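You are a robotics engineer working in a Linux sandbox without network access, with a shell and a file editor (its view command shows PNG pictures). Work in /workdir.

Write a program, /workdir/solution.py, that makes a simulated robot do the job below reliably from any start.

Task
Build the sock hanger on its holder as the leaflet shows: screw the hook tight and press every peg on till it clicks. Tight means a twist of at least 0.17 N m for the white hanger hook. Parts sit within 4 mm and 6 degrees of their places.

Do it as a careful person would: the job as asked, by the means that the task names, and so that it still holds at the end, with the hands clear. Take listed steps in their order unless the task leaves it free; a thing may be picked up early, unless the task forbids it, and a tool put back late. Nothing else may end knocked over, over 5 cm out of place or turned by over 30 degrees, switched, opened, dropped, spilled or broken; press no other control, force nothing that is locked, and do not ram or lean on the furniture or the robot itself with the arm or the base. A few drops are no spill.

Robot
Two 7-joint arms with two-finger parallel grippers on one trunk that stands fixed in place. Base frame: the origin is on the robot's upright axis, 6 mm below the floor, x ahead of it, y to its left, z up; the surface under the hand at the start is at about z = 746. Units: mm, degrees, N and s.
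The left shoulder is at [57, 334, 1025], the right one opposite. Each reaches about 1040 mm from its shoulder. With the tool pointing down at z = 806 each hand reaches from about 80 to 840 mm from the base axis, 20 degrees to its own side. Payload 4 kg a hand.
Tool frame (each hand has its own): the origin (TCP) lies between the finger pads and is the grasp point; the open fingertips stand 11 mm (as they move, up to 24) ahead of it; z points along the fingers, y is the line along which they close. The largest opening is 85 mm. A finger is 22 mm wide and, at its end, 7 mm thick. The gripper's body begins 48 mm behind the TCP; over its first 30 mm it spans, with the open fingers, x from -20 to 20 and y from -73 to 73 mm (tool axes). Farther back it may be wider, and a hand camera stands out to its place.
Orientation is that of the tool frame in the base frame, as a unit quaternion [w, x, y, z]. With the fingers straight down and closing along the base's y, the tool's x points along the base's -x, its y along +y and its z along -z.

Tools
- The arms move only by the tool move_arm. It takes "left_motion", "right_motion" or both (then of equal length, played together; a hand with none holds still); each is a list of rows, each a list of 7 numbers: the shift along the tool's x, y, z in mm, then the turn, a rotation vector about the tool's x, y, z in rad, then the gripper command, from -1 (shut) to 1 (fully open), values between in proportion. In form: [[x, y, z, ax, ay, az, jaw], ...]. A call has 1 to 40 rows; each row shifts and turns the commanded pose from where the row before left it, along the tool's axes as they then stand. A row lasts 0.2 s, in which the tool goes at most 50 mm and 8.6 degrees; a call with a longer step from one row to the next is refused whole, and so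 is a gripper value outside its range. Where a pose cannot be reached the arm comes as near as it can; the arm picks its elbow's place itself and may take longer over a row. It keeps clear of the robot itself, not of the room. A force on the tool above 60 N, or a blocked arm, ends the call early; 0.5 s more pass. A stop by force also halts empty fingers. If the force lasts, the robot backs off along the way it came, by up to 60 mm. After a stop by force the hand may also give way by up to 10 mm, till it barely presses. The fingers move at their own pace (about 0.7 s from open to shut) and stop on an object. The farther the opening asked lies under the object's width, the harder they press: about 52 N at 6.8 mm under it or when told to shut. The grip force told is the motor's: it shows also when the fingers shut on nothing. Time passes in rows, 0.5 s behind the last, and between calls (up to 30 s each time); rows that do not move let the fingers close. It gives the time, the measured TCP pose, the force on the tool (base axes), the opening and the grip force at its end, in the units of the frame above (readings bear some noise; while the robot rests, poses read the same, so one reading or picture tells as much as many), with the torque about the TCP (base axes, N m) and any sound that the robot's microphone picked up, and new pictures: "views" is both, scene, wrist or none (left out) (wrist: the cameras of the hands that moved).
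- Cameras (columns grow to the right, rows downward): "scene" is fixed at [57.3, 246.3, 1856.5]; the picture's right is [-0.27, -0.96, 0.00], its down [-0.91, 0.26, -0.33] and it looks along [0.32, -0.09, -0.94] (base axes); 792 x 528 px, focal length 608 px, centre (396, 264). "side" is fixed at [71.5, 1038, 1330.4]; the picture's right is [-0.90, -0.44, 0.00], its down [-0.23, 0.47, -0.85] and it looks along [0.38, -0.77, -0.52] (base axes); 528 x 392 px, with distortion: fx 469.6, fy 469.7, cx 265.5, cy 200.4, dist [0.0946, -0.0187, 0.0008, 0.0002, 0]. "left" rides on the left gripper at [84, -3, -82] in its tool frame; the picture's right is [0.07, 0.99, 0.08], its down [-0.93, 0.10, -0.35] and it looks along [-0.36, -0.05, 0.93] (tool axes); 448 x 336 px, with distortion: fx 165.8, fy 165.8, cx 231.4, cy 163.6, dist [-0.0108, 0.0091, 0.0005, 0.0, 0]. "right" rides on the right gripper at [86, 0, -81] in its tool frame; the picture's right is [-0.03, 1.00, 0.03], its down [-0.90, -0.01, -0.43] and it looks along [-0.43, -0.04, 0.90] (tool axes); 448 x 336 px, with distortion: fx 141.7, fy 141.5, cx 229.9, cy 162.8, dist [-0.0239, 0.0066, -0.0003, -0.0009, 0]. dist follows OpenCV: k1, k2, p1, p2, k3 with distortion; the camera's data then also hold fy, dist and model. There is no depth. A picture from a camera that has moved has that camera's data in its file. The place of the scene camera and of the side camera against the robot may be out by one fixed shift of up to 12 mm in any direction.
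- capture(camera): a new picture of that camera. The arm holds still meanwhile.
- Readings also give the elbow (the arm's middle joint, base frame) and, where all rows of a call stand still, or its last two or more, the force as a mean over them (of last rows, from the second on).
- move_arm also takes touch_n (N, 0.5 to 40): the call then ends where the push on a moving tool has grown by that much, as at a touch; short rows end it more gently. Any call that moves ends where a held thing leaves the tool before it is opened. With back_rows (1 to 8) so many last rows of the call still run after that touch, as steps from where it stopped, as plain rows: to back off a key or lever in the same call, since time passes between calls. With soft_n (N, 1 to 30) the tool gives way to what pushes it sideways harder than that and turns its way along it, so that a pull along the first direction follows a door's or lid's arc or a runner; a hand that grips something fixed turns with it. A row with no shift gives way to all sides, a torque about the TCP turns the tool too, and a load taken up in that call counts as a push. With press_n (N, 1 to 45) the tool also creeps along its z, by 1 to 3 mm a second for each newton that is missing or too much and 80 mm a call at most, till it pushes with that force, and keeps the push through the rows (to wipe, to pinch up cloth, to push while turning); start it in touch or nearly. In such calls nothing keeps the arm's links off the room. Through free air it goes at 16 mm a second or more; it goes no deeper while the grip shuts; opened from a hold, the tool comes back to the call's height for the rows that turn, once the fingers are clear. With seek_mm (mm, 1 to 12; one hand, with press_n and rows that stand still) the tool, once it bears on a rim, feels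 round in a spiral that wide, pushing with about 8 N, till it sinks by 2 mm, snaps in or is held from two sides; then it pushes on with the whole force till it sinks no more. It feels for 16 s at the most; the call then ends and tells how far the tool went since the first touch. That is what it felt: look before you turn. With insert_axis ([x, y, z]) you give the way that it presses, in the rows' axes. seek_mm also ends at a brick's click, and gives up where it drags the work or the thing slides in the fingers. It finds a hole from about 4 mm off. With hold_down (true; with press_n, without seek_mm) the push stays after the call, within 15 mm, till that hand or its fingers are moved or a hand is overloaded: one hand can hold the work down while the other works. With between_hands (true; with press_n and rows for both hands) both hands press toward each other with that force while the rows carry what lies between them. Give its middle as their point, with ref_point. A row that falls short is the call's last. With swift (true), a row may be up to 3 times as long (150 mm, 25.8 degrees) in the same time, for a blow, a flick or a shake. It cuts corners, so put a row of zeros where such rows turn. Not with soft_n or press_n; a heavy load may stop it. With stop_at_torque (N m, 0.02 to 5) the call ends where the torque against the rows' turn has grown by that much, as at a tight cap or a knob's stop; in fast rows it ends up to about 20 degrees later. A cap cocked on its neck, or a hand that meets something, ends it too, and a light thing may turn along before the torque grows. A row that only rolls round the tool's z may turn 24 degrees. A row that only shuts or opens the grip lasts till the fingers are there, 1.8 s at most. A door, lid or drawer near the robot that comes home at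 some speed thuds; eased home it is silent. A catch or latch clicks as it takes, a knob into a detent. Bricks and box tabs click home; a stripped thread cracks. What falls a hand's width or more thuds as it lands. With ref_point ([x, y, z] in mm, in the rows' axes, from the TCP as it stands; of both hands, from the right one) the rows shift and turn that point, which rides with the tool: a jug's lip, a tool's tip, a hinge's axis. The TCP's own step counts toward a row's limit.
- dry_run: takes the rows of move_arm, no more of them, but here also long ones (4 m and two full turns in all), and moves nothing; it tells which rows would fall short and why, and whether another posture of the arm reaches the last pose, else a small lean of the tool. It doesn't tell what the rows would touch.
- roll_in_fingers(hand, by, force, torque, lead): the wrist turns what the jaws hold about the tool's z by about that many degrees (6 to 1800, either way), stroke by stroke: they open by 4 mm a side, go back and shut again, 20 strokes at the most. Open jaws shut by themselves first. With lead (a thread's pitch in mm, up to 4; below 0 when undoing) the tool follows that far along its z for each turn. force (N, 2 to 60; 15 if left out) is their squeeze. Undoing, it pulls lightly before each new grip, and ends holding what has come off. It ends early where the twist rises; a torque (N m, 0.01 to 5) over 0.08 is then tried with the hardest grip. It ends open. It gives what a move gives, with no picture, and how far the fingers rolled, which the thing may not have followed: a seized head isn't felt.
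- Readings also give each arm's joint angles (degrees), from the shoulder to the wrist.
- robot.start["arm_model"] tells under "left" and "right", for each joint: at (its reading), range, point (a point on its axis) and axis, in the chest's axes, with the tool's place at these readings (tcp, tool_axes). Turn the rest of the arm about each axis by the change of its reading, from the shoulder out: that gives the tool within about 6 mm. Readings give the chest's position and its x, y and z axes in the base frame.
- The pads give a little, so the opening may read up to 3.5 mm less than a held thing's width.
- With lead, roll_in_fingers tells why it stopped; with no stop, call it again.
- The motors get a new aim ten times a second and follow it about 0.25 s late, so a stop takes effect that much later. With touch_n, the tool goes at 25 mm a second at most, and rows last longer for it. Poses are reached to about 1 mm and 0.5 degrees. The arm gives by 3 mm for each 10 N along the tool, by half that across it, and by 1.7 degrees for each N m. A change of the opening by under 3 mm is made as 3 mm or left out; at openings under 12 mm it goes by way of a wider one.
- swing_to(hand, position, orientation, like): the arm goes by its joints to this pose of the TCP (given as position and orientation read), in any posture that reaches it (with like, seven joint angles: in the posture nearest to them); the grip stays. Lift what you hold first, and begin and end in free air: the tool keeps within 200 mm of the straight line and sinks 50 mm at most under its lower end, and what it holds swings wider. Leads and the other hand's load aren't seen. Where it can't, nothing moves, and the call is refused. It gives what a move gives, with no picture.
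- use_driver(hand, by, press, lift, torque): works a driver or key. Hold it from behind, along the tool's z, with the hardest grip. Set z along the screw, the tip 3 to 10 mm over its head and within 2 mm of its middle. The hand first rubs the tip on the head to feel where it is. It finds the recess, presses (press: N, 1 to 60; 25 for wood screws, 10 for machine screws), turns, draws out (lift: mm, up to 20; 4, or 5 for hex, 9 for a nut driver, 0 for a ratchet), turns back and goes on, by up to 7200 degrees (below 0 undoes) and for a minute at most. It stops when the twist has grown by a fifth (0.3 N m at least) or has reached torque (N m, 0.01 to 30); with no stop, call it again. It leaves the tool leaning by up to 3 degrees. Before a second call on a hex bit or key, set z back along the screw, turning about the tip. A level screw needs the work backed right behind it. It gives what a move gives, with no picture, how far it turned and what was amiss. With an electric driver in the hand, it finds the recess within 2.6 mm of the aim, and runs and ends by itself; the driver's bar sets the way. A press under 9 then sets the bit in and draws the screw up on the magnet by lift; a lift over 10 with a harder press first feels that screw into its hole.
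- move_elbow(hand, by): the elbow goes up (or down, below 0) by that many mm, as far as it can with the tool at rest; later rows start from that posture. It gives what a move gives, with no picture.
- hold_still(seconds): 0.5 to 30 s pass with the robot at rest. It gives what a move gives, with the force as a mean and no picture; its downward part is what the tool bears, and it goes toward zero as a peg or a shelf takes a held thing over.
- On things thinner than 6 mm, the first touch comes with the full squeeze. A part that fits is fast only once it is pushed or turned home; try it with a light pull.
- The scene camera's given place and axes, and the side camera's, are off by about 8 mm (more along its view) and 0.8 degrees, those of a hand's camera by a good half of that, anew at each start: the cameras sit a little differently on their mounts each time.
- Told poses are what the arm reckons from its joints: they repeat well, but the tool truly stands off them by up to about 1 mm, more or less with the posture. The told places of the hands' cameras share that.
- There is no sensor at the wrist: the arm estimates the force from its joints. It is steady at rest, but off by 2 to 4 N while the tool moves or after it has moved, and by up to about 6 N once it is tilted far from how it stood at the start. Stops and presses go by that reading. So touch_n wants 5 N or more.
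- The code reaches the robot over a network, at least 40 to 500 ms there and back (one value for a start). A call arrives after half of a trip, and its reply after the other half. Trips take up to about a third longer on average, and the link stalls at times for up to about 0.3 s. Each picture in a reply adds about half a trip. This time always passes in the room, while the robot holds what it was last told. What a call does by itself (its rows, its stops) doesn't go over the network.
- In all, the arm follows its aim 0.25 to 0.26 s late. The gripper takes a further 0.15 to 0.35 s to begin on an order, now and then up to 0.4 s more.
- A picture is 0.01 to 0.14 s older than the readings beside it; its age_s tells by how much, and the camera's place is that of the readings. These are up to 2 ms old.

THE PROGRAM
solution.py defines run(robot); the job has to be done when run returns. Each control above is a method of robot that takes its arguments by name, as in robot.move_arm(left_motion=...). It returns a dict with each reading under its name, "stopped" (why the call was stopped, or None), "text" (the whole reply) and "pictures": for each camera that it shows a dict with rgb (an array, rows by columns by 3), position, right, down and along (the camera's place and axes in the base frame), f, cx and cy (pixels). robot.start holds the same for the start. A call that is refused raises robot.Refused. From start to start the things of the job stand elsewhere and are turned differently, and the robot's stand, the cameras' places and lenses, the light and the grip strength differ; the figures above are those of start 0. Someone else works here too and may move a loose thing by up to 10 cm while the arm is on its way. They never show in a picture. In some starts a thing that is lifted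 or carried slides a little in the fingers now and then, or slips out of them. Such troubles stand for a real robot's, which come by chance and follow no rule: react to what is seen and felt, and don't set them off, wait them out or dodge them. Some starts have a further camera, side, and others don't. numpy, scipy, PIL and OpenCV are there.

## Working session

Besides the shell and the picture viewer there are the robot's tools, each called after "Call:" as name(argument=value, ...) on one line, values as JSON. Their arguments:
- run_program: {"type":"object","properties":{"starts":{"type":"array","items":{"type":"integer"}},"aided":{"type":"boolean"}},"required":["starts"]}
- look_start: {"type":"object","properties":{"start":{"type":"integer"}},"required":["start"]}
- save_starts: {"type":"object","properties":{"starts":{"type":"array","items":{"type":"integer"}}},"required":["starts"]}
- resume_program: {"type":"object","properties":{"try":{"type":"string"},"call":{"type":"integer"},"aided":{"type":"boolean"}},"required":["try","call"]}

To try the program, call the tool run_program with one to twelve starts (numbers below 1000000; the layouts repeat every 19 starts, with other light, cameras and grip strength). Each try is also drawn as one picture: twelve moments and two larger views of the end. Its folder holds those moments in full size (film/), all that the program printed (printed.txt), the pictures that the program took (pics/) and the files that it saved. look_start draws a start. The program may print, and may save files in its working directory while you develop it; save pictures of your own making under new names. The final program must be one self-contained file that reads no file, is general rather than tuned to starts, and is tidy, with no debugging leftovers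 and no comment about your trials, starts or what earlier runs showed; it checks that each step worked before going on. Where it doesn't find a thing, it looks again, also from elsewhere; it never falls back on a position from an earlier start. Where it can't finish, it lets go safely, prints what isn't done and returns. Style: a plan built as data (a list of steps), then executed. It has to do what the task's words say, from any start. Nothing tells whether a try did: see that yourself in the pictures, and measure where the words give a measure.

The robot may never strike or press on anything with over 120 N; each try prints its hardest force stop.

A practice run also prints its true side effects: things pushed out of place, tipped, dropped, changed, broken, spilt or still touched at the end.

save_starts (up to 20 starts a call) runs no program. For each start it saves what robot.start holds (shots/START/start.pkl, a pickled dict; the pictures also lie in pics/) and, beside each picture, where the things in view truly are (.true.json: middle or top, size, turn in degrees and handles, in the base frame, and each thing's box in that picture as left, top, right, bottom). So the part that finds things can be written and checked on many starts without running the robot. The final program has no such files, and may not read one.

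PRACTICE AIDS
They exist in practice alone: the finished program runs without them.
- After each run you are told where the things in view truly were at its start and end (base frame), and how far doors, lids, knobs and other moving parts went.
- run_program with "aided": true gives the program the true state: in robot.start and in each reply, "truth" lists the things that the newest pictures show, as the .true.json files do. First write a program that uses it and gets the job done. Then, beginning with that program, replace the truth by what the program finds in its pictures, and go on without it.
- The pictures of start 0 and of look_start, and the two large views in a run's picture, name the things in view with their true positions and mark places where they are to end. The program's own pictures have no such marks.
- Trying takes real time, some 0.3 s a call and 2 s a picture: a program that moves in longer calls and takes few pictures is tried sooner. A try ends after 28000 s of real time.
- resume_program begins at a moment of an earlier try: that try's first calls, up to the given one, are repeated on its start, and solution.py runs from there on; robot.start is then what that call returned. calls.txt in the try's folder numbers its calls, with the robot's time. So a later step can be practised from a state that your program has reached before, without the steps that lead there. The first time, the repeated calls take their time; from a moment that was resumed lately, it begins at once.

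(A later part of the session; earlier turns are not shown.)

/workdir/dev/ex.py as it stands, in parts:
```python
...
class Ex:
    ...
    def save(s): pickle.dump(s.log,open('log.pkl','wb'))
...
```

Call:
run_program(starts=[187,188,189,190,191,192,193,194,195,196,197,198])

```text
start 187: the program ran to its end; ended at 1390 s after 594 calls; force stops 0; side effects: none; picture: runs/045_start187/film.png
truly, at the start (base frame, mm): teal hanger arm middle [391.0, 150.0, 742.0], turned -9.0 degrees; teal hanger arm middle [414.0, 279.0, 742.0], turned -9.0 degrees; teal hanger arm middle [311.0, 399.0, 742.0], turned -149.0 degrees; teal hanger arm middle [550.0, 114.0, 742.0], turned 146.0 degrees; teal hanger arm middle [312.0, 102.0, 742.0], turned -161.0 degrees; teal hanger arm middle [579.0, 226.0, 742.0], turned 51.0 degrees; white hanger hook middle [363.0, -239.0, 763.0], turned -70.0 degrees; yellow sock peg middle [478.0, 377.0, 779.0], turned 20.0 degrees; yellow sock peg middle [580.0, -111.0, 779.0], turned -103.0 degrees; yellow sock peg middle [631.0, -125.0, 779.0], turned -103.0 degrees; yellow sock peg middle [528.0, 396.0, 779.0], turned 20.0 degrees; yellow sock peg middle [577.0, 414.0, 779.0], turned 20.0 degrees; yellow sock peg middle [554.0, -214.0, 779.0], turned -103.0 degrees; pink sock peg middle [460.0, 427.0, 779.0], turned 18.0 degrees; pink sock peg middle [509.0, 445.0, 779.0], turned 18.0 degrees; pink sock peg middle [567.0, -163.0, 779.0], turned -105.0 degrees
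truly, at the end (base frame, mm): teal hanger arm middle [506.0, -56.0, 836.0], turned -30.0 degrees; teal hanger arm middle [432.0, -98.0, 836.0], turned -91.0 degrees; teal hanger arm middle [358.0, -54.0, 836.0], turned -151.0 degrees; teal hanger arm middle [433.0, 73.0, 836.0], turned 90.0 degrees; teal hanger arm middle [359.0, 31.0, 836.0], turned 149.0 degrees; teal hanger arm middle [507.0, 29.0, 835.0], turned 30.0 degrees; white hanger hook middle [433.0, -13.0, 902.0], turned 5.0 degrees; yellow sock peg middle [520.0, 30.0, 809.0], turned 30.0 degrees; yellow sock peg middle [427.0, -109.0, 809.0], turned -90.0 degrees; yellow sock peg middle [438.0, 84.0, 809.0], turned 91.0 degrees; yellow sock peg middle [514.0, -66.0, 809.0], turned -29.0 degrees; yellow sock peg middle [346.0, -56.0, 809.0], turned -151.0 degrees; yellow sock peg middle [352.0, 41.0, 809.0], turned 151.0 degrees; pink sock peg middle [438.0, 130.0, 809.0], turned 90.0 degrees; pink sock peg middle [560.0, 53.0, 809.0], turned 30.0 degrees; pink sock peg middle [306.0, -78.0, 809.0], turned -151.0 degrees
The hanger is built.

start 188: the program ran to its end; ended at 1528 s after 604 calls; force stops 0; side effects: none; picture: runs/045_start188/film.png
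truly, at the start (base frame, mm): teal hanger arm middle [436.0, 297.0, 758.0], turned 5.0 degrees; teal hanger arm middle [465.0, 214.0, 758.0], turned -25.0 degrees; teal hanger arm middle [357.0, 357.0, 758.0], turned 9.0 degrees; teal hanger arm middle [519.0, 247.0, 758.0], turned -3.0 degrees; teal hanger arm middle [630.0, 53.0, 758.0], turned 97.0 degrees; teal hanger arm middle [496.0, 409.0, 758.0], turned -129.0 degrees; white hanger hook middle [331.0, -94.0, 779.0], turned 100.0 degrees; pink sock peg middle [590.0, 400.0, 795.0], turned -56.0 degrees; pink sock peg middle [548.0, -250.0, 795.0], turned 118.0 degrees; pink sock peg middle [572.0, -297.0, 795.0], turned 118.0 degrees; pink sock peg middle [663.0, 386.0, 795.0], turned -56.0 degrees; pink sock peg middle [692.0, 342.0, 795.0], turned -56.0 degrees; pink sock peg middle [571.0, -179.0, 795.0], turned 118.0 degrees; yellow sock peg middle [634.0, 430.0, 795.0], turned -57.0 degrees; yellow sock peg middle [649.0, 313.0, 795.0], turned -57.0 degrees; yellow sock peg middle [595.0, -226.0, 795.0], turned 117.0 degrees
truly, at the end (base frame, mm): teal hanger arm middle [380.0, 105.0, 852.0], turned 148.0 degrees; teal hanger arm middle [449.0, -24.0, 851.0], turned -92.0 degrees; teal hanger arm middle [527.0, 101.0, 852.0], turned 28.0 degrees; teal hanger arm middle [525.0, 16.0, 851.0], turned -32.0 degrees; teal hanger arm middle [455.0, 145.0, 851.0], turned 88.0 degrees; teal hanger arm middle [377.0, 20.0, 851.0], turned -151.0 degrees; white hanger hook middle [452.0, 60.0, 918.0], turned -135.0 degrees; pink sock peg middle [444.0, -35.0, 825.0], turned -92.0 degrees; pink sock peg middle [373.0, 114.0, 825.0], turned 147.0 degrees; pink sock peg middle [365.0, 19.0, 825.0], turned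 -151.0 degrees; pink sock peg middle [532.0, 6.0, 825.0], turned -31.0 degrees; pink sock peg middle [460.0, 156.0, 825.0], turned 89.0 degrees; pink sock peg middle [539.0, 102.0, 825.0], turned 28.0 degrees; yellow sock peg middle [334.0, 138.0, 825.0], turned 149.0 degrees; yellow sock peg middle [462.0, 202.0, 825.0], turned 89.0 degrees; yellow sock peg middle [570.0, -18.0, 825.0], turned -31.0 degrees
Could not fit arm 4 yet: the arm or a thing near it is not where it was seen
Could not fit arm 4 yet: the arm or a thing near it is not where it was seen
The hanger is built.

start 189: the program ran to its end; ended at 1332 s after 612 calls; force stops 0; side effects: none; picture: runs/045_start189/film.png
truly, at the start (base frame, mm): teal hanger arm middle [414.0, 113.0, 742.0], turned -6.0 degrees; teal hanger arm middle [405.0, 210.0, 742.0], turned 8.0 degrees; teal hanger arm middle [386.0, 330.0, 742.0], turned 82.0 degrees; teal hanger arm middle [554.0, 210.0, 742.0], turned -104.0 degrees; teal hanger arm middle [365.0, -139.0, 742.0], turned -30.0 degrees; teal hanger arm middle [653.0, 128.0, 742.0], turned -74.0 degrees; white hanger hook middle [572.0, -229.0, 763.0], turned 79.0 degrees; pink sock peg middle [390.0, -361.0, 778.0], turned -75.0 degrees; pink sock peg middle [363.0, -261.0, 778.0], turned -75.0 degrees; pink sock peg middle [340.0, -375.0, 778.0], turned -75.0 degrees; pink sock peg middle [481.0, 448.0, 778.0], turned 7.0 degrees; pink sock peg middle [313.0, -274.0, 778.0], turned -75.0 degrees; pink sock peg middle [533.0, 454.0, 778.0], turned 7.0 degrees; yellow sock peg middle [436.0, 390.0, 778.0], turned 7.0 degrees; yellow sock peg middle [430.0, 441.0, 778.0], turned 7.0 degrees; yellow sock peg middle [377.0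, -311.0, 778.0], turned -75.0 degrees
truly, at the end (base frame, mm): teal hanger arm middle [473.0, -117.0, 834.0], turned -94.0 degrees; teal hanger arm middle [555.0, 4.0, 834.0], turned 26.0 degrees; teal hanger arm middle [484.0, 51.0, 834.0], turned 86.0 degrees; teal hanger arm middle [409.0, 14.0, 834.0], turned 146.0 degrees; teal hanger arm middle [549.0, -80.0, 834.0], turned -34.0 degrees; teal hanger arm middle [404.0, -71.0, 834.0], turned -153.0 degrees; white hanger hook middle [479.0, -33.0, 900.0], turned -121.0 degrees; pink sock peg middle [403.0, 24.0, 807.0], turned 147.0 degrees; pink sock peg middle [490.0, 61.0, 807.0], turned 88.0 degrees; pink sock peg middle [567.0, 4.0, 807.0], turned 25.0 degrees; pink sock peg middle [392.0, -71.0, 807.0], turned -153.0 degrees; pink sock peg middle [467.0, -127.0, 807.0], turned -94.0 degrees; pink sock peg middle [555.0, -90.0, 807.0], turned -34.0 degrees; yellow sock peg middle [366.0, 49.0, 807.0], turned 146.0 degrees; yellow sock peg middle [352.0, -92.0, 807.0], turned -153.0 degrees; yellow sock peg middle [592.0, -115.0, 807.0], turned -34.0 degrees
The hanger is built.

start 190: the program ran to its end; ended at 1310 s after 590 calls; force stops 0; side effects: none; picture: runs/045_start190/film.png
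truly, at the start (base frame, mm): teal hanger arm middle [283.0, 176.0, 757.0], turned -99.0 degrees; teal hanger arm middle [336.0, 345.0, 757.0], turned 180.0 degrees; teal hanger arm middle [392.0, 397.0, 757.0], turned 3.0 degrees; teal hanger arm middle [648.0, 334.0, 757.0], turned 7.0 degrees; teal hanger arm middle [610.0, 246.0, 757.0], turned -25.0 degrees; teal hanger arm middle [608.0, 445.0, 757.0], turned 62.0 degrees; white hanger hook middle [329.0, 588.0, 778.0], turned 58.0 degrees; yellow sock peg middle [653.0, -97.0, 794.0], turned -119.0 degrees; yellow sock peg middle [399.0, -65.0, 794.0], turned -101.0 degrees; yellow sock peg middle [337.0, -108.0, 794.0], turned -101.0 degrees; yellow sock peg middle [379.0, -170.0, 794.0], turned -101.0 degrees; yellow sock peg middle [628.0, -144.0, 794.0], turned -119.0 degrees; yellow sock peg middle [347.0, -56.0, 794.0], turned -101.0 degrees; pink sock peg middle [607.0, -72.0, 794.0], turned -119.0 degrees; pink sock peg middle [389.0, -118.0, 794.0], turned -101.0 degrees; pink sock peg middle [581.0, -118.0, 794.0], turned -119.0 degrees
truly, at the end (base frame, mm): teal hanger arm middle [379.0, 119.0, 851.0], turned -152.0 degrees; teal hanger arm middle [381.0, 204.0, 851.0], turned 148.0 degrees; teal hanger arm middle [526.0, 113.0, 851.0], turned -32.0 degrees; teal hanger arm middle [530.0, 199.0, 851.0], turned 28.0 degrees; teal hanger arm middle [450.0, 73.0, 851.0], turned -93.0 degrees; teal hanger arm middle [457.0, 245.0, 851.0], turned 88.0 degrees; white hanger hook middle [454.0, 159.0, 918.0], turned -87.0 degrees; yellow sock peg middle [445.0, 62.0, 824.0], turned -92.0 degrees; yellow sock peg middle [462.0, 256.0, 824.0], turned 90.0 degrees; yellow sock peg middle [542.0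, 200.0, 824.0], turned 29.0 degrees; yellow sock peg middle [366.0, 117.0, 824.0], turned -151.0 degrees; yellow sock peg middle [533.0, 103.0, 824.0], turned -31.0 degrees; yellow sock peg middle [375.0, 215.0, 824.0], turned 149.0 degrees; pink sock peg middle [583.0, 221.0, 824.0], turned 30.0 degrees; pink sock peg middle [336.0, 239.0, 824.0], turned 149.0 degrees; pink sock peg middle [326.0, 96.0, 824.0], turned -152.0 degrees
The hanger is built.

start 191: the program ran to its end; ended at 1681 s after 645 calls; force stops 0; side effects: none; picture: runs/045_start191/film.png
truly, at the start (base frame, mm): teal hanger arm middle [552.0, 155.0, 761.0], turned 10.0 degrees; teal hanger arm middle [485.0, 270.0, 761.0], turned 25.0 degrees; teal hanger arm middle [709.0, 191.0, 761.0], turned -4.0 degrees; teal hanger arm middle [469.0, -156.0, 761.0], turned -52.0 degrees; teal hanger arm middle [434.0, 351.0, 761.0], turned 96.0 degrees; teal hanger arm middle [502.0, 502.0, 761.0], turned 145.0 degrees; white hanger hook middle [703.0, -226.0, 781.0], turned -95.0 degrees; pink sock peg middle [756.0, 352.0, 797.0], turned -97.0 degrees; pink sock peg middle [794.0, 244.0, 797.0], turned -97.0 degrees; pink sock peg middle [750.0, 301.0, 797.0], turned -97.0 degrees; pink sock peg middle [536.0, -371.0, 797.0], turned -90.0 degrees; pink sock peg middle [743.0, 250.0, 797.0], turned -97.0 degrees; pink sock peg middle [534.0, -269.0, 797.0], turned -90.0 degrees; yellow sock peg middle [483.0, -270.0, 797.0], turned -89.0 degrees; yellow sock peg middle [807.0, 345.0, 797.0], turned -96.0 degrees; yellow sock peg middle [484.0, -322.0, 797.0], turned -89.0 degrees
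truly, at the end (base frame, mm): teal hanger arm middle [685.0, -48.0, 851.0], turned -30.0 degrees; teal hanger arm middle [542.0, 34.0, 851.0], turned 151.0 degrees; teal hanger arm middle [685.0, 35.0, 851.0], turned 30.0 degrees; teal hanger arm middle [615.0, -89.0, 851.0], turned -89.0 degrees; teal hanger arm middle [542.0, -48.0, 851.0], turned -150.0 degrees; teal hanger arm middle [615.0, 76.0, 851.0], turned 89.0 degrees; white hanger hook middle [614.0, -7.0, 916.0], turned 100.0 degrees; pink sock peg middle [620.0, 86.0, 825.0], turned 88.0 degrees; pink sock peg middle [610.0, -100.0, 825.0], turned -88.0 degrees; pink sock peg middle [531.0, -49.0, 825.0], turned -150.0 degrees; pink sock peg middle [692.0, -58.0, 825.0], turned -29.0 degrees; pink sock peg middle [535.0, 43.0, 825.0], turned 151.0 degrees; pink sock peg middle [697.0, 36.0, 825.0], turned 30.0 degrees; yellow sock peg middle [621.0, 131.0, 825.0], turned 92.0 degrees; yellow sock peg middle [496.0, 65.0, 825.0], turned 151.0 degrees; yellow sock peg middle [492.0, -71.0, 825.0], turned -152.0 degrees
Could not fit arm 2 yet: the arm or a thing near it is not where it was seen
Could not press on outer peg 1 yet: the left hand was stopped: stopped (left hand): the held thing left the tool; the commanded pose is now the measured one
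The hanger is built.

start 192: the program ran to its end; ended at 1579 s after 642 calls; force stops 0; side effects: none; picture: runs/045_start192/film.png
truly, at the start (base frame, mm): teal hanger arm middle [346.0, 400.0, 749.0], turned 84.0 degrees; teal hanger arm middle [406.0, 327.0, 749.0], turned -94.0 degrees; teal hanger arm middle [372.0, 187.0, 749.0], turned 177.0 degrees; teal hanger arm middle [276.0, -18.0, 749.0], turned -100.0 degrees; teal hanger arm middle [523.0, 203.0, 749.0], turned -25.0 degrees; teal hanger arm middle [573.0, 314.0, 749.0], turned -33.0 degrees; white hanger hook middle [543.0, 407.0, 769.0], turned -12.0 degrees; yellow sock peg middle [305.0, -215.0, 785.0], turned -98.0 degrees; yellow sock peg middle [432.0, -135.0, 785.0], turned -60.0 degrees; yellow sock peg middle [481.0, -223.0, 785.0], turned -60.0 degrees; yellow sock peg middle [351.0, -270.0, 785.0], turned -96.0 degrees; yellow sock peg middle [476.0, -110.0, 785.0], turned -60.0 degrees; yellow sock peg middle [300.0, -266.0, 785.0], turned -96.0 degrees; pink sock peg middle [295.0, -316.0, 785.0], turned -97.0 degrees; pink sock peg middle [356.0, -220.0, 785.0], turned -97.0 degrees; pink sock peg middle [525.0, -199.0, 785.0], turned -61.0 degrees
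truly, at the end (base frame, mm): teal hanger arm middle [506.0, 75.0, 839.0], turned 26.0 degrees; teal hanger arm middle [499.0, -8.0, 839.0], turned -35.0 degrees; teal hanger arm middle [365.0, 86.0, 839.0], turned 145.0 degrees; teal hanger arm middle [426.0, -43.0, 839.0], turned -94.0 degrees; teal hanger arm middle [358.0, 4.0, 839.0], turned -155.0 degrees; teal hanger arm middle [439.0, 121.0, 839.0], turned 85.0 degrees; white hanger hook middle [432.0, 39.0, 903.0], turned -134.0 degrees; yellow sock peg middle [421.0, -53.0, 813.0], turned -93.0 degrees; yellow sock peg middle [445.0, 131.0, 813.0], turned 85.0 degrees; yellow sock peg middle [359.0, 96.0, 813.0], turned 145.0 degrees; yellow sock peg middle [517.0, 76.0, 813.0], turned 27.0 degrees; yellow sock peg middle [346.0, 4.0, 813.0], turned -155.0 degrees; yellow sock peg middle [505.0, -18.0, 813.0], turned -34.0 degrees; pink sock peg middle [418.0, -97.0, 813.0], turned -93.0 degrees; pink sock peg middle [307.0, -14.0, 813.0], turned -154.0 degrees; pink sock peg middle [557.0, 95.0, 813.0], turned 26.0 degrees
Could not fit arm 6 yet: the arm or a thing near it is not where it was seen
The hanger is built.

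start 193: the program ran to its end; ended at 1534 s after 687 calls; force stops 0; side effects: none; picture: runs/045_start193/film.png
truly, at the start (base frame, mm): teal hanger arm middle [311.0, 13.0, 749.0], turned -64.0 degrees; teal hanger arm middle [396.0, 347.0, 749.0], turned 71.0 degrees; teal hanger arm middle [262.0, 401.0, 749.0], turned 133.0 degrees; teal hanger arm middle [516.0, 259.0, 749.0], turned -45.0 degrees; teal hanger arm middle [605.0, 331.0, 749.0], turned 97.0 degrees; teal hanger arm middle [555.0, 489.0, 749.0], turned -24.0 degrees; white hanger hook middle [574.0, -43.0, 769.0], turned 83.0 degrees; pink sock peg middle [318.0, 644.0, 784.0], turned -139.0 degrees; pink sock peg middle [313.0, 573.0, 784.0], turned -139.0 degrees; pink sock peg middle [280.0, 611.0, 784.0], turned -139.0 degrees; pink sock peg middle [337.0, -203.0, 784.0], turned -60.0 degrees; pink sock peg middle [243.0, 578.0, 784.0], turned -139.0 degrees; pink sock peg middle [311.0, -160.0, 784.0], turned -60.0 degrees; yellow sock peg middle [351.0, 606.0, 784.0], turned -138.0 degrees; yellow sock peg middle [328.0, -92.0, 784.0], turned -59.0 degrees; yellow sock peg middle [286.0, -117.0, 784.0], turned -59.0 degrees
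truly, at the end (base frame, mm): teal hanger arm middle [474.0, 93.0, 837.0], turned -28.0 degrees; teal hanger arm middle [472.0, 173.0, 837.0], turned 31.0 degrees; teal hanger arm middle [333.0, 171.0, 837.0], turned 151.0 degrees; teal hanger arm middle [405.0, 52.0, 837.0], turned -88.0 degrees; teal hanger arm middle [403.0, 212.0, 837.0], turned 90.0 degrees; teal hanger arm middle [334.0, 91.0, 837.0], turned -149.0 degrees; white hanger hook middle [403.0, 132.0, 900.0], turned -76.0 degrees; pink sock peg middle [325.0, 180.0, 812.0], turned 152.0 degrees; pink sock peg middle [408.0, 223.0, 812.0], turned 92.0 degrees; pink sock peg middle [483.0, 175.0, 812.0], turned 32.0 degrees; pink sock peg middle [481.0, 84.0, 812.0], turned -29.0 degrees; pink sock peg middle [323.0, 89.0, 812.0], turned -149.0 degrees; pink sock peg middle [401.0, 41.0, 812.0], turned -87.0 degrees; yellow sock peg middle [408.0, 266.0, 812.0], turned 91.0 degrees; yellow sock peg middle [520.0, 197.0, 811.0], turned 31.0 degrees; yellow sock peg middle [286.0, 67.0, 811.0], turned -151.0 degrees
The hanger is built.

start 194: the program ran to its end; ended at 1442 s after 619 calls; force stops 0; side effects: none; picture: runs/045_start194/film.png
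truly, at the start (base frame, mm): teal hanger arm middle [400.0, 376.0, 747.0], turned -167.0 degrees; teal hanger arm middle [294.0, 281.0, 747.0], turned -112.0 degrees; teal hanger arm middle [400.0, 474.0, 747.0], turned 9.0 degrees; teal hanger arm middle [519.0, 343.0, 747.0], turned -8.0 degrees; teal hanger arm middle [548.0, 437.0, 747.0], turned 2.0 degrees; teal hanger arm middle [316.0, 610.0, 747.0], turned 83.0 degrees; white hanger hook middle [454.0, 598.0, 769.0], turned 36.0 degrees; yellow sock peg middle [624.0, -120.0, 785.0], turned -98.0 degrees; yellow sock peg middle [382.0, -88.0, 785.0], turned -83.0 degrees; yellow sock peg middle [617.0, -173.0, 785.0], turned -98.0 degrees; yellow sock peg middle [396.0, -194.0, 785.0], turned -83.0 degrees; yellow sock peg middle [342.0, -201.0, 785.0], turned -83.0 degrees; yellow sock peg middle [564.0, -167.0, 785.0], turned -98.0 degrees; pink sock peg middle [577.0, -60.0, 785.0], turned -97.0 degrees; pink sock peg middle [329.0, -95.0, 785.0], turned -82.0 degrees; pink sock peg middle [630.0, -67.0, 785.0], turned -97.0 degrees
truly, at the end (base frame, mm): teal hanger arm middle [429.0, 252.0, 842.0], turned 93.0 degrees; teal hanger arm middle [358.0, 205.0, 842.0], turned 152.0 degrees; teal hanger arm middle [361.0, 119.0, 842.0], turned -148.0 degrees; teal hanger arm middle [437.0, 79.0, 842.0], turned -88.0 degrees; teal hanger arm middle [511.0, 125.0, 842.0], turned -27.0 degrees; teal hanger arm middle [507.0, 212.0, 842.0], turned 33.0 degrees; white hanger hook middle [434.0, 165.0, 910.0], turned -180.0 degrees; yellow sock peg middle [433.0, 67.0, 815.0], turned -88.0 degrees; yellow sock peg middle [350.0, 214.0, 815.0], turned 153.0 degrees; yellow sock peg middle [349.0, 117.0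, 815.0], turned -148.0 degrees; yellow sock peg middle [433.0, 263.0, 815.0], turned 93.0 degrees; yellow sock peg middle [519.0, 213.0, 815.0], turned 32.0 degrees; yellow sock peg middle [519.0, 116.0, 815.0], turned -26.0 degrees; pink sock peg middle [309.0, 236.0, 815.0], turned 151.0 degrees; pink sock peg middle [431.0, 310.0, 815.0], turned 93.0 degrees; pink sock peg middle [310.0, 92.0, 815.0], turned -149.0 degrees
Could not fit arm 5 yet: the arm holds fast
The hanger is built.

start 195: the program ran to its end; ended at 1507 s after 566 calls; force stops 0; side effects: none; picture: runs/045_start195/film.png
truly, at the start (base frame, mm): teal hanger arm middle [352.0, 130.0, 747.0], turned -12.0 degrees; teal hanger arm middle [421.0, 81.0, 747.0], turned 6.0 degrees; teal hanger arm middle [429.0, 249.0, 747.0], turned 79.0 degrees; teal hanger arm middle [365.0, 246.0, 747.0], turned 76.0 degrees; teal hanger arm middle [527.0, 98.0, 747.0], turned 60.0 degrees; teal hanger arm middle [469.0, 222.0, 747.0], turned -92.0 degrees; white hanger hook middle [535.0, 288.0, 768.0], turned -56.0 degrees; yellow sock peg middle [456.0, -374.0, 783.0], turned -87.0 degrees; yellow sock peg middle [341.0, -340.0, 783.0], turned -96.0 degrees; yellow sock peg middle [454.0, -324.0, 783.0], turned -87.0 degrees; yellow sock peg middle [336.0, -390.0, 783.0], turned -96.0 degrees; yellow sock peg middle [409.0, -427.0, 783.0], turned -87.0 degrees; yellow sock peg middle [331.0, -440.0, 783.0], turned -96.0 degrees; pink sock peg middle [403.0, -327.0, 783.0], turned -87.0 degrees; pink sock peg middle [286.0, -385.0, 783.0], turned -96.0 degrees; pink sock peg middle [406.0, -377.0, 783.0], turned -87.0 degrees
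truly, at the end (base frame, mm): teal hanger arm middle [494.0, -127.0, 837.0], turned -36.0 degrees; teal hanger arm middle [420.0, -160.0, 837.0], turned -96.0 degrees; teal hanger arm middle [435.0, 2.0, 837.0], turned 85.0 degrees; teal hanger arm middle [502.0, -45.0, 837.0], turned 25.0 degrees; teal hanger arm middle [362.0, -31.0, 837.0], turned 144.0 degrees; teal hanger arm middle [354.0, -113.0, 837.0], turned -155.0 degrees; white hanger hook middle [428.0, -79.0, 900.0], turned -28.0 degrees; yellow sock peg middle [356.0, -21.0, 811.0], turned 144.0 degrees; yellow sock peg middle [414.0, -170.0, 811.0], turned -96.0 degrees; yellow sock peg middle [513.0, -45.0, 811.0], turned 26.0 degrees; yellow sock peg middle [500.0, -137.0, 811.0], turned -35.0 degrees; yellow sock peg middle [343.0, -114.0, 811.0], turned -153.0 degrees; yellow sock peg middle [441.0, 12.0, 811.0], turned 86.0 degrees; pink sock peg middle [304.0, -132.0, 811.0], turned -156.0 degrees; pink sock peg middle [409.0, -213.0, 811.0], turned -96.0 degrees; pink sock peg middle [553.0, -27.0, 811.0], turned 25.0 degrees
Could not fit arm 4 yet: the arm or a thing near it is not where it was seen
The hanger is built.

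start 196: the program ran to its end; ended at 1718 s after 770 calls; force stops 0; side effects: none; picture: runs/045_start196/film.png
truly, at the start (base frame, mm): teal hanger arm middle [494.0, 196.0, 755.0], turned -34.0 degrees; teal hanger arm middle [345.0, 189.0, 755.0], turned -16.0 degrees; teal hanger arm middle [369.0, 283.0, 755.0], turned -13.0 degrees; teal hanger arm middle [529.0, 434.0, 755.0], turned 83.0 degrees; teal hanger arm middle [640.0, -43.0, 755.0], turned -106.0 degrees; teal hanger arm middle [288.0, 70.0, 755.0], turned 97.0 degrees; white hanger hook middle [414.0, 416.0, 776.0], turned -152.0 degrees; yellow sock peg middle [508.0, -167.0, 792.0], turned -121.0 degrees; yellow sock peg middle [378.0, -244.0, 792.0], turned -88.0 degrees; yellow sock peg middle [328.0, -298.0, 792.0], turned -88.0 degrees; yellow sock peg middle [380.0, -296.0, 792.0], turned -88.0 degrees; yellow sock peg middle [452.0, -254.0, 792.0], turned -121.0 degrees; yellow sock peg middle [381.0, -348.0, 792.0], turned -88.0 degrees; pink sock peg middle [496.0, -282.0, 792.0], turned -123.0 degrees; pink sock peg middle [552.0, -195.0, 792.0], turned -123.0 degrees; pink sock peg middle [480.0, -211.0, 792.0], turned -123.0 degrees
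truly, at the end (base frame, mm): teal hanger arm middle [436.0, -77.0, 847.0], turned -89.0 degrees; teal hanger arm middle [436.0, 91.0, 847.0], turned 89.0 degrees; teal hanger arm middle [363.0, -35.0, 847.0], turned -150.0 degrees; teal hanger arm middle [507.0, 49.0, 847.0], turned 30.0 degrees; teal hanger arm middle [508.0, -34.0, 847.0], turned -29.0 degrees; teal hanger arm middle [362.0, 48.0, 847.0], turned 151.0 degrees; white hanger hook middle [435.0, 7.0, 913.0], turned -93.0 degrees; yellow sock peg middle [431.0, -88.0, 821.0], turned -87.0 degrees; yellow sock peg middle [442.0, 102.0, 821.0], turned 90.0 degrees; yellow sock peg middle [515.0, -43.0, 821.0], turned -28.0 degrees; yellow sock peg middle [355.0, 57.0, 821.0], turned 153.0 degrees; yellow sock peg middle [519.0, 50.0, 821.0], turned 32.0 degrees; yellow sock peg middle [351.0, -37.0, 821.0], turned -149.0 degrees; pink sock peg middle [558.0, 72.0, 821.0], turned 30.0 degrees; pink sock peg middle [312.0, -59.0, 821.0], turned -150.0 degrees; pink sock peg middle [315.0, 79.0, 821.0], turned 151.0 degrees
The hanger is built.

start 197: the program ran to its end; ended at 1334 s after 620 calls; force stops 0; side effects: none; picture: runs/045_start197/film.png
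truly, at the start (base frame, mm): teal hanger arm middle [312.0, 390.0, 750.0], turned -171.0 degrees; teal hanger arm middle [257.0, 66.0, 750.0], turned -128.0 degrees; teal hanger arm middle [306.0, 330.0, 750.0], turned -8.0 degrees; teal hanger arm middle [579.0, -57.0, 750.0], turned -62.0 degrees; teal hanger arm middle [544.0, 183.0, 750.0], turned 156.0 degrees; teal hanger arm middle [483.0, 387.0, 750.0], turned 111.0 degrees; white hanger hook middle [359.0, 223.0, 771.0], turned -14.0 degrees; pink sock peg middle [365.0, -275.0, 786.0], turned -94.0 degrees; pink sock peg middle [492.0, -243.0, 786.0], turned -105.0 degrees; pink sock peg middle [370.0, -174.0, 786.0], turned -94.0 degrees; pink sock peg middle [554.0, -207.0, 786.0], turned -105.0 degrees; pink sock peg middle [541.0, -256.0, 786.0], turned -102.0 degrees; pink sock peg middle [319.0, -172.0, 786.0], turned -94.0 degrees; yellow sock peg middle [367.0, -225.0, 786.0], turned -93.0 degrees; yellow sock peg middle [567.0, -158.0, 786.0], turned -103.0 degrees; yellow sock peg middle [317.0, -222.0, 786.0], turned -93.0 degrees
truly, at the end (base frame, mm): teal hanger arm middle [346.0, 72.0, 840.0], turned 149.0 degrees; teal hanger arm middle [344.0, -9.0, 840.0], turned -152.0 degrees; teal hanger arm middle [413.0, -52.0, 840.0], turned -92.0 degrees; teal hanger arm middle [485.0, -13.0, 840.0], turned -31.0 degrees; teal hanger arm middle [418.0, 111.0, 840.0], turned 88.0 degrees; teal hanger arm middle [487.0, 69.0, 840.0], turned 29.0 degrees; white hanger hook middle [415.0, 30.0, 904.0], turned 142.0 degrees; pink sock peg middle [332.0, -10.0, 814.0], turned -152.0 degrees; pink sock peg middle [339.0, 82.0, 814.0], turned 151.0 degrees; pink sock peg middle [492.0, -22.0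, 814.0], turned -30.0 degrees; pink sock peg middle [498.0, 71.0, 814.0], turned 29.0 degrees; pink sock peg middle [423.0, 122.0, 814.0], turned 90.0 degrees; pink sock peg middle [408.0, -63.0, 814.0], turned -92.0 degrees; yellow sock peg middle [536.0, 92.0, 814.0], turned 29.0 degrees; yellow sock peg middle [294.0, -30.0, 814.0], turned -153.0 degrees; yellow sock peg middle [530.0, -44.0, 814.0], turned -31.0 degrees
The hanger is built.

start 198: the program ran to its end; ended at 1879 s after 793 calls; force stops 0; side effects: none; picture: runs/045_start198/film.png
truly, at the start (base frame, mm): teal hanger arm middle [470.0, 236.0, 750.0], turned 14.0 degrees; teal hanger arm middle [321.0, 486.0, 750.0], turned 104.0 degrees; teal hanger arm middle [344.0, 171.0, 750.0], turned -134.0 degrees; teal hanger arm middle [286.0, 295.0, 750.0], turned 99.0 degrees; teal hanger arm middle [642.0, 132.0, 750.0], turned 1.0 degrees; teal hanger arm middle [374.0, 377.0, 750.0], turned -175.0 degrees; white hanger hook middle [628.0, 435.0, 770.0], turned 70.0 degrees; pink sock peg middle [522.0, -212.0, 785.0], turned -107.0 degrees; pink sock peg middle [409.0, -202.0, 785.0], turned -89.0 degrees; pink sock peg middle [359.0, -202.0, 785.0], turned -89.0 degrees; pink sock peg middle [555.0, -274.0, 785.0], turned -107.0 degrees; pink sock peg middle [409.0, -252.0, 785.0], turned -87.0 degrees; pink sock peg middle [359.0, -251.0, 785.0], turned -89.0 degrees; yellow sock peg middle [508.0, -259.0, 785.0], turned -109.0 degrees; yellow sock peg middle [493.0, -307.0, 785.0], turned -109.0 degrees; yellow sock peg middle [540.0, -322.0, 785.0], turned -109.0 degrees
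truly, at the end (base frame, mm): teal hanger arm middle [542.0, 96.0, 838.0], turned 28.0 degrees; teal hanger arm middle [403.0, 99.0, 838.0], turned 149.0 degrees; teal hanger arm middle [471.0, -23.0, 838.0], turned -90.0 degrees; teal hanger arm middle [474.0, 138.0, 838.0], turned 88.0 degrees; teal hanger arm middle [541.0, 17.0, 838.0], turned -30.0 degrees; teal hanger arm middle [401.0, 19.0, 838.0], turned -151.0 degrees; white hanger hook middle [471.0, 58.0, 901.0], turned -137.0 degrees; pink sock peg middle [466.0, -33.0, 812.0], turned -90.0 degrees; pink sock peg middle [396.0, 109.0, 812.0], turned 149.0 degrees; pink sock peg middle [553.0, 97.0, 812.0], turned 29.0 degrees; pink sock peg middle [547.0, 8.0, 812.0], turned -30.0 degrees; pink sock peg middle [479.0, 148.0, 812.0], turned 88.0 degrees; pink sock peg middle [390.0, 18.0, 812.0], turned -151.0 degrees; yellow sock peg middle [481.0, 192.0, 812.0], turned 90.0 degrees; yellow sock peg middle [585.0, -14.0, 812.0], turned -30.0 degrees; yellow sock peg middle [592.0, 117.0, 812.0], turned 29.0 degrees
Could not set the hook on the hub yet: the hook is not seen in its seat
The hanger is built.
```

```bash
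cd /workdir && python -c "
from PIL import Image
import glob
print(Image.open('runs/045_start191/film.png').size, Image.open(sorted(glob.glob('runs/045_start191/film/*'))[-1]).size)
"; ls runs/045_start191/pics | head; ls runs/045_start191/pics | wc -l; grep -n "holds fast" solution.py; grep -n "not seen in its seat" solution.py; grep -n "TIGHT" solution.py; head -c 1500 runs/045_start194/calls.txt
```

```text
(1280, 1000) (640, 400)
000_left.json
000_left.png
000_right.json
000_right.png
000_scene.json
000_scene.png
000_side.json
000_side.png
004_left.json
004_left.png
230
1841:            raise Trouble(f"the {thing.name} holds fast")
2114:                raise Trouble(f"the {thing.name} is not seen in its seat")
1765:TIGHT, TWIST_STOP, MOST_TWIST, TWIST_PER_DEGREE, PITCH = 0.33, 0.32, 0.56, 0.12, 3.0
2174:                    angle, pace, most = max(TIGHT + 0.06 - twist, 0.04) / TWIST_PER_DEGREE, 1, MOST_TWIST
2177:                firm = firm + 1 if twist > TIGHT else 0
1 9.0 s swing_to
2 13.0 s swing_to
3 13.1 s capture
4 15.5 s swing_to
5 15.6 s capture
6 20.6 s swing_to
7 20.6 s capture
8 29.7 s swing_to
9 29.8 s capture
10 34.6 s swing_to
11 34.7 s capture
12 40.0 s swing_to
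13 40.0 s capture
14 45.9 s swing_to
15 46.0 s capture
16 48.5 s swing_to
17 48.6 s capture
18 51.1 s swing_to
19 51.3 s capture
20 54.7 s swing_to
21 54.8 s capture
22 57.7 s swing_to
23 67.0 s swing_to
24 67.1 s capture
25 69.9 s swing_to
26 70.0 s capture
27 75.3 s swing_to
28 75.4 s capture
29 79.1 s swing_to
30 79.2 s capture
31 84.6 s swing_to
32 84.7 s capture
33 87.8 s swing_to
34 87.9 s capture
35 93.9 s swing_to
36 94.0 s capture
37 96.7 s swing_to
38 96.8 s capture
39 98.6 s swing_to
40 98.7 s capture
41 101.3 s swing_to
42 101.3 s capture
43 133.2 s move_arm
44 135.3 s swing_to
45 139.4 s swing_to
46 139.5 s capture
47 142.4 s move_arm
48 143.8 s move_arm
49 146.4 s move_arm
50 147.7 s move_arm
51 150.6 s swing_to
52 152.0 s move_arm
53 152.1 s capture
54 156.6 s move_arm
55 157.8 s move_arm
56 159.8 s move_arm
57 159.9 s capture
58 166.0 s move_arm
59 175.1 s swing_to
60 176.5 s move_arm
61 176.6 s capture
62 179.5 s move_arm
63 181.1 s move_arm
64 183.7 s move_arm
65 185.1 s move_arm
66 187.6 s swing_to
67 188.6 s move_arm
68 190.0 s move_arm
69 190.1 s capture
70 194.7 s move_arm
71 196.1 s move_arm
72 198.1 s move_arm
73 198.2 s capture
74 203.1 s move_arm
75 204.2 s move_arm
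76 206.7 s swing_to
77 208.1 s move_arm
78 208.2 s capture
79 211.1 s move_a
```

View /workdir/runs/045_start191/film.png

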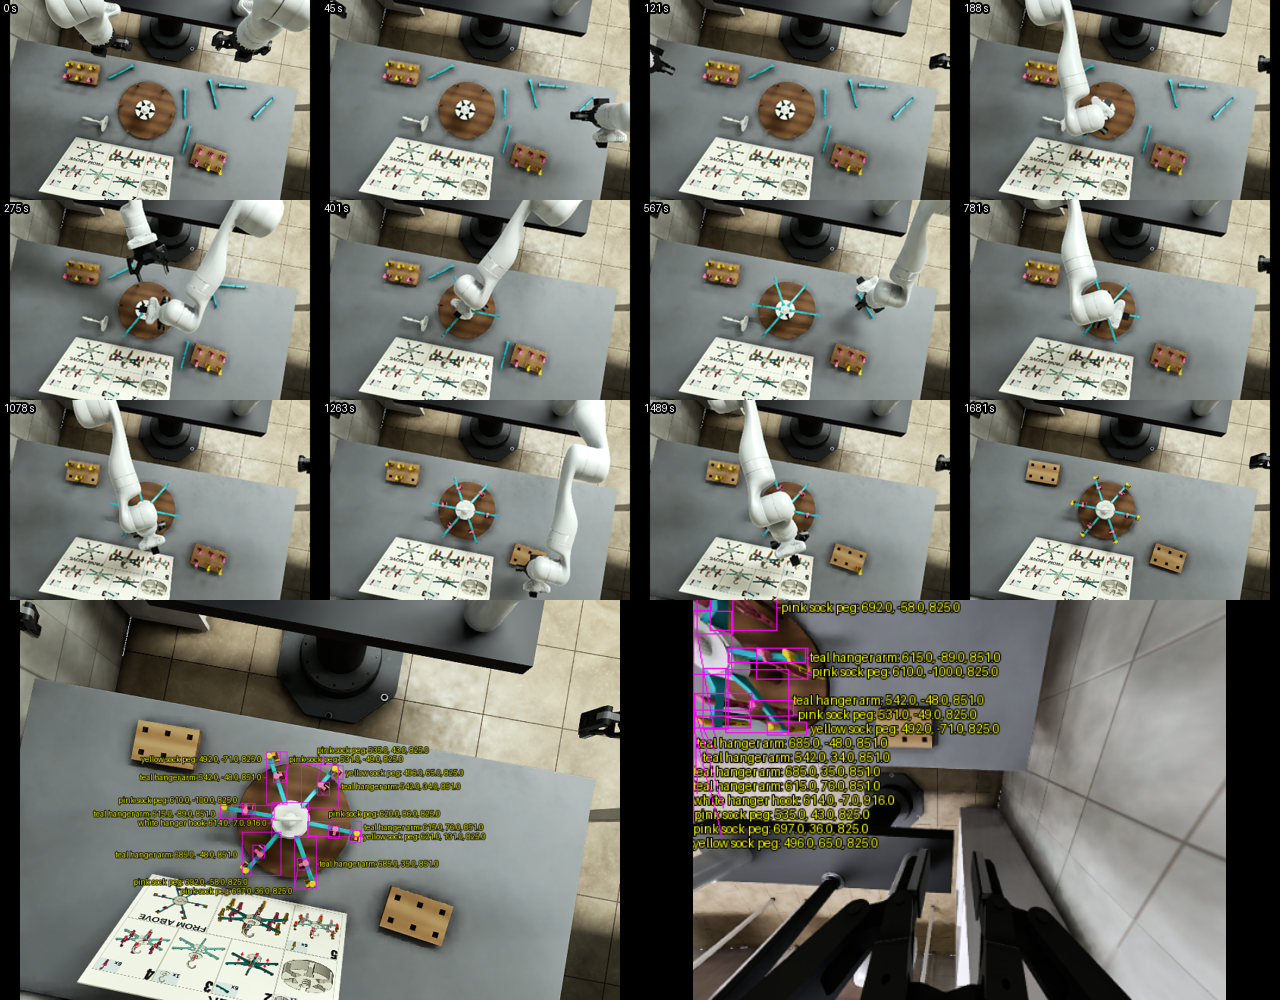

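View /workdir/runs/045_start198/film.png

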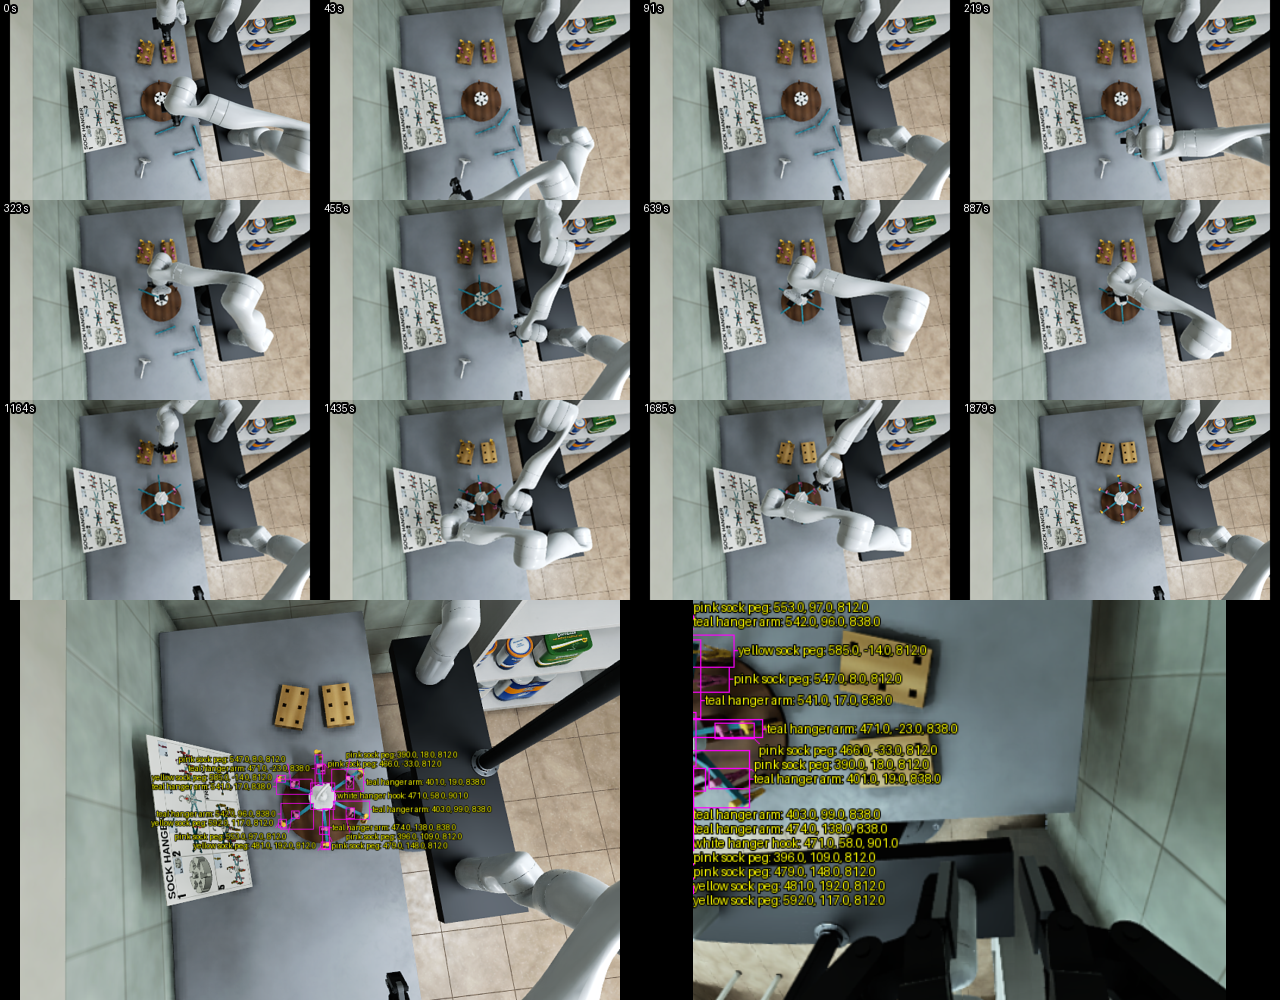

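```bash
cd /workdir && python - <<'E'
from PIL import Image, ImageDraw
import glob
runs=sorted(glob.glob('runs/044_*')+glob.glob('runs/045_*'))
for k in range(4):
    M=Image.new('RGB',(1920,800))
    for i,r in enumerate(runs[6*k:6*k+6]):
        im=Image.open(sorted(glob.glob(r+'/film/*'))[-1]).convert('RGB')
        ImageDraw.Draw(im).text((300,4),r[-3:],fill=(255,0,0))
        M.paste(im,(640*(i%3),400*(i//3)))
    M.save(f'tmp/end{k}.png')
E
sed -n 1825,1845p solution.py; sed -n 2095,2185p solution.py; for r in runs/044_* runs/045_*; do cmp -s $r/solution.py solution.py || echo differs $r; done; grep -c "Could not" runs/044_*/printed.txt runs/045_*/printed.txt | grep -v ":0"; grep "left the tool" runs/04[45]_*/printed.txt | cut -c1-90
```

```text
        self.lift(hand)

    def lift(self, hand):
        """Lift a gripped part with a light pull at most. A peg on an arm is led round it, lest a wing hook under it."""
        rig, thing, start = self.rig, self.mover.loads[hand][0], self.rig.pose(hand)
        thing.pose = self.load_pose(hand)
        way = [shift(z=np.clip(self.bench.table + 330 - start[2, 3], 0, LIFT[thing.name])) @ start]
        if perch := self.bench.perch(thing):
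            rise = (thing.pose - perch.pose)[2, 3]
            way = [self.tool_for(hand, perch.pose @ shift(0, y, max(z, rise))) for y, z in ((0, 2), (0, 11), (-5, 20), (-5, 100))]
        if rig.move(hand, way, step=5, angle=4, touch_n=10):
            self.way_back = None
            self.bench.forget(thing)
            if rig.gap(hand) < 2:
                raise Trouble(f"the {thing.name} has left the fingers")
            rig.move(hand, [start], step=5, touch_n=20)
            raise Trouble(f"the {thing.name} holds fast")

    def follow(self, hand, way):
        """Go along a narrow way till something is touched; tells at which of its poses the hand is."""
        self.rig.move(hand, way, step=8, rest=2, touch_n=11)
            self.lay_down(carry)

    def let_go(self, hand, **options):
        rig = self.rig
        self.mover.loads.pop(hand, None)
        self.mover.leaning.discard(hand)
        if rig.opening[hand] == SHUT and rig.gap(hand) > 2:
            rig.grip(hand, min(rig.gap(hand) + PLAY, OPEN))
        rig.move(hand, [shift(z=rise) @ rig.aim[hand] for rise in (4, 12, HOVER)], step=15, rest=2, **options)

    def check(self, thing, shot):
        """See that a part sits in its seat; a click is proof enough."""
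        seat = thing.seat
        if thing.name == "peg":
            self.sight(seat.parent, [shot])
        if not seat.clicked:
            thing.pose, share = refine(thing, self.bench.views([shot], thing), [1, 1, 1, 1, 1, 2], [5, 3, 2, 1.5])
            if share < 0.35:
                self.bench.forget(thing)
                raise Trouble(f"the {thing.name} is not seen in its seat")
            if not thing.sits_in(seat):
                self.bench.forget(thing)
                raise Trouble("the {} seems {:.1f} mm and {:.0f} degrees off its seat".format(thing.name, *apart(thing.pose, seat.pose)))
        if thing.name != "hook":
            thing.pose = seat.pose

    def press_home(self, peg):
        """Press a peg that sits loose on its pin with shut fingers."""
        self.rig.sounds.clear()
        hand = self.poke([peg])
        self.press_on(hand, peg.seat)
        peg.seat.clicked = self.rig.clicked()
        self.let_go(hand)
        if not peg.seat.clicked:
            peg.seat = None
            raise Trouble("the peg does not click")

    def square(self, arm):
        """Take hold of a fitted arm and set it over its post; unless others are caught beside theirs, turn them back by it."""
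        bench, carry = self.bench, self.planner.hold([arm], grasps(self.bench.kit, "arm"))
        self.sight(arm, [self.hover(carry)])
        tool, skew, others = self.seize(carry), bench.skew(arm), [bench.skew(other) for other in bench.named("arm") if other is not arm]
        along = abs(np.median(others)) > 1 and np.abs(others).max() < OFF_POST
        beyond, back = (bench.swivel(0, 0, -skew - extra) for extra in (along * np.copysign(SLOT_PLAY, np.median(others)), 0))
        lifted = [shift(z=1.5 if abs(skew) < OFF_POST else 4) @ pose for pose in (tool, tool, beyond @ tool, back @ tool, back @ tool)]
        self.rig.move(carry.hand, lifted + [back @ tool], step=1.5, rest=1, touch_n=12)
        bench.displace(arm, back)
        self.let_go(carry.hand)

    def screw(self, hook):
        """Turn the hook home stroke by stroke, the last ones short, lest the hub give way and turn the arms off their posts."""
        rig, mover, size = self.rig, self.mover, self.bench.kit.scale
        top = shift(z=(Kit.RING_HEIGHT + Kit.RING_RADIUS) * size + 11) @ FINGERS_DOWN
        hub = self.bench.hub.pose[:3, 3]

        def height():
            return max(hook.pose[2, 3] - hub[2], 0)

        def tool(angle, rise=0.0):
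            return upright(hub + (height() + rise) * Z, angle) @ top

        def ease(hand):
            """The cost of a hand's work, and the tool's yaw at which its wrist is not rolled."""
            level = heading(hub - rig.arms[hand].shoulder)
            return mover.best(hand, [tool(level, 35), tool(level)])[1] + 0.4 * (hand in mover.parked), level, hand

        _, level, hand = min(map(ease, HANDS))
        rig.grip(hand, 30)
        twist, firm, limit = 0.0, 0, TWIST_STOP
        for _ in range(10):
            yaw = level + 35 + wrap(heading(hook.pose[:3, 0]) - level - 35, 180)
            mover.approach(hand, tool(yaw, 35), tool(yaw))
            mover.line(hand, tool(yaw), step=5, rest=1, touch_n=9)
            for _ in range(30):
                if height() > 4.5 * size:
                    angle, pace, most = 360, 6, limit + 0.08
                elif twist < 0.12:
                    angle, pace, most = 36, 1, limit
                else:
                    angle, pace, most = max(TIGHT + 0.06 - twist, 0.04) / TWIST_PER_DEGREE, 1, MOST_TWIST
                turned, twist = self.twist(hand, min(angle, yaw - level + 90), pace, most)
                yaw, hook.pose = yaw - turned, hook.pose @ upright(-turned / 360 * PITCH * Z, -turned)
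                firm = firm + 1 if twist > TIGHT else 0
                limit = min(limit + 0.04 * (turned < 12 and twist < 0.12), MOST_TWIST)
                if firm == 2 or yaw < level - 85:
                    break
            mover.line(hand, tool(yaw, 35))
            if firm == 2:
                break
        if firm < 2 or height() > 3.5:
            raise Trouble("the hook does not come down tight")
runs/044_start177/printed.txt:1
runs/044_start179/printed.txt:1
runs/044_start181/printed.txt:2
runs/044_start184/printed.txt:3
runs/045_start188/printed.txt:2
runs/045_start191/printed.txt:2
runs/045_start192/printed.txt:1
runs/045_start194/printed.txt:1
runs/045_start195/printed.txt:1
runs/045_start198/printed.txt:1
runs/044_start181/printed.txt:Could not fit arm 1 yet: the right hand was stopped: stopped
runs/044_start184/printed.txt:Could not fit arm 4 yet: the left hand was stopped: stopped 
runs/044_start184/printed.txt:Could not press on outer peg 6 yet: the left hand was stoppe
runs/045_start191/printed.txt:Could not press on outer peg 1 yet: the left hand was stoppe
```

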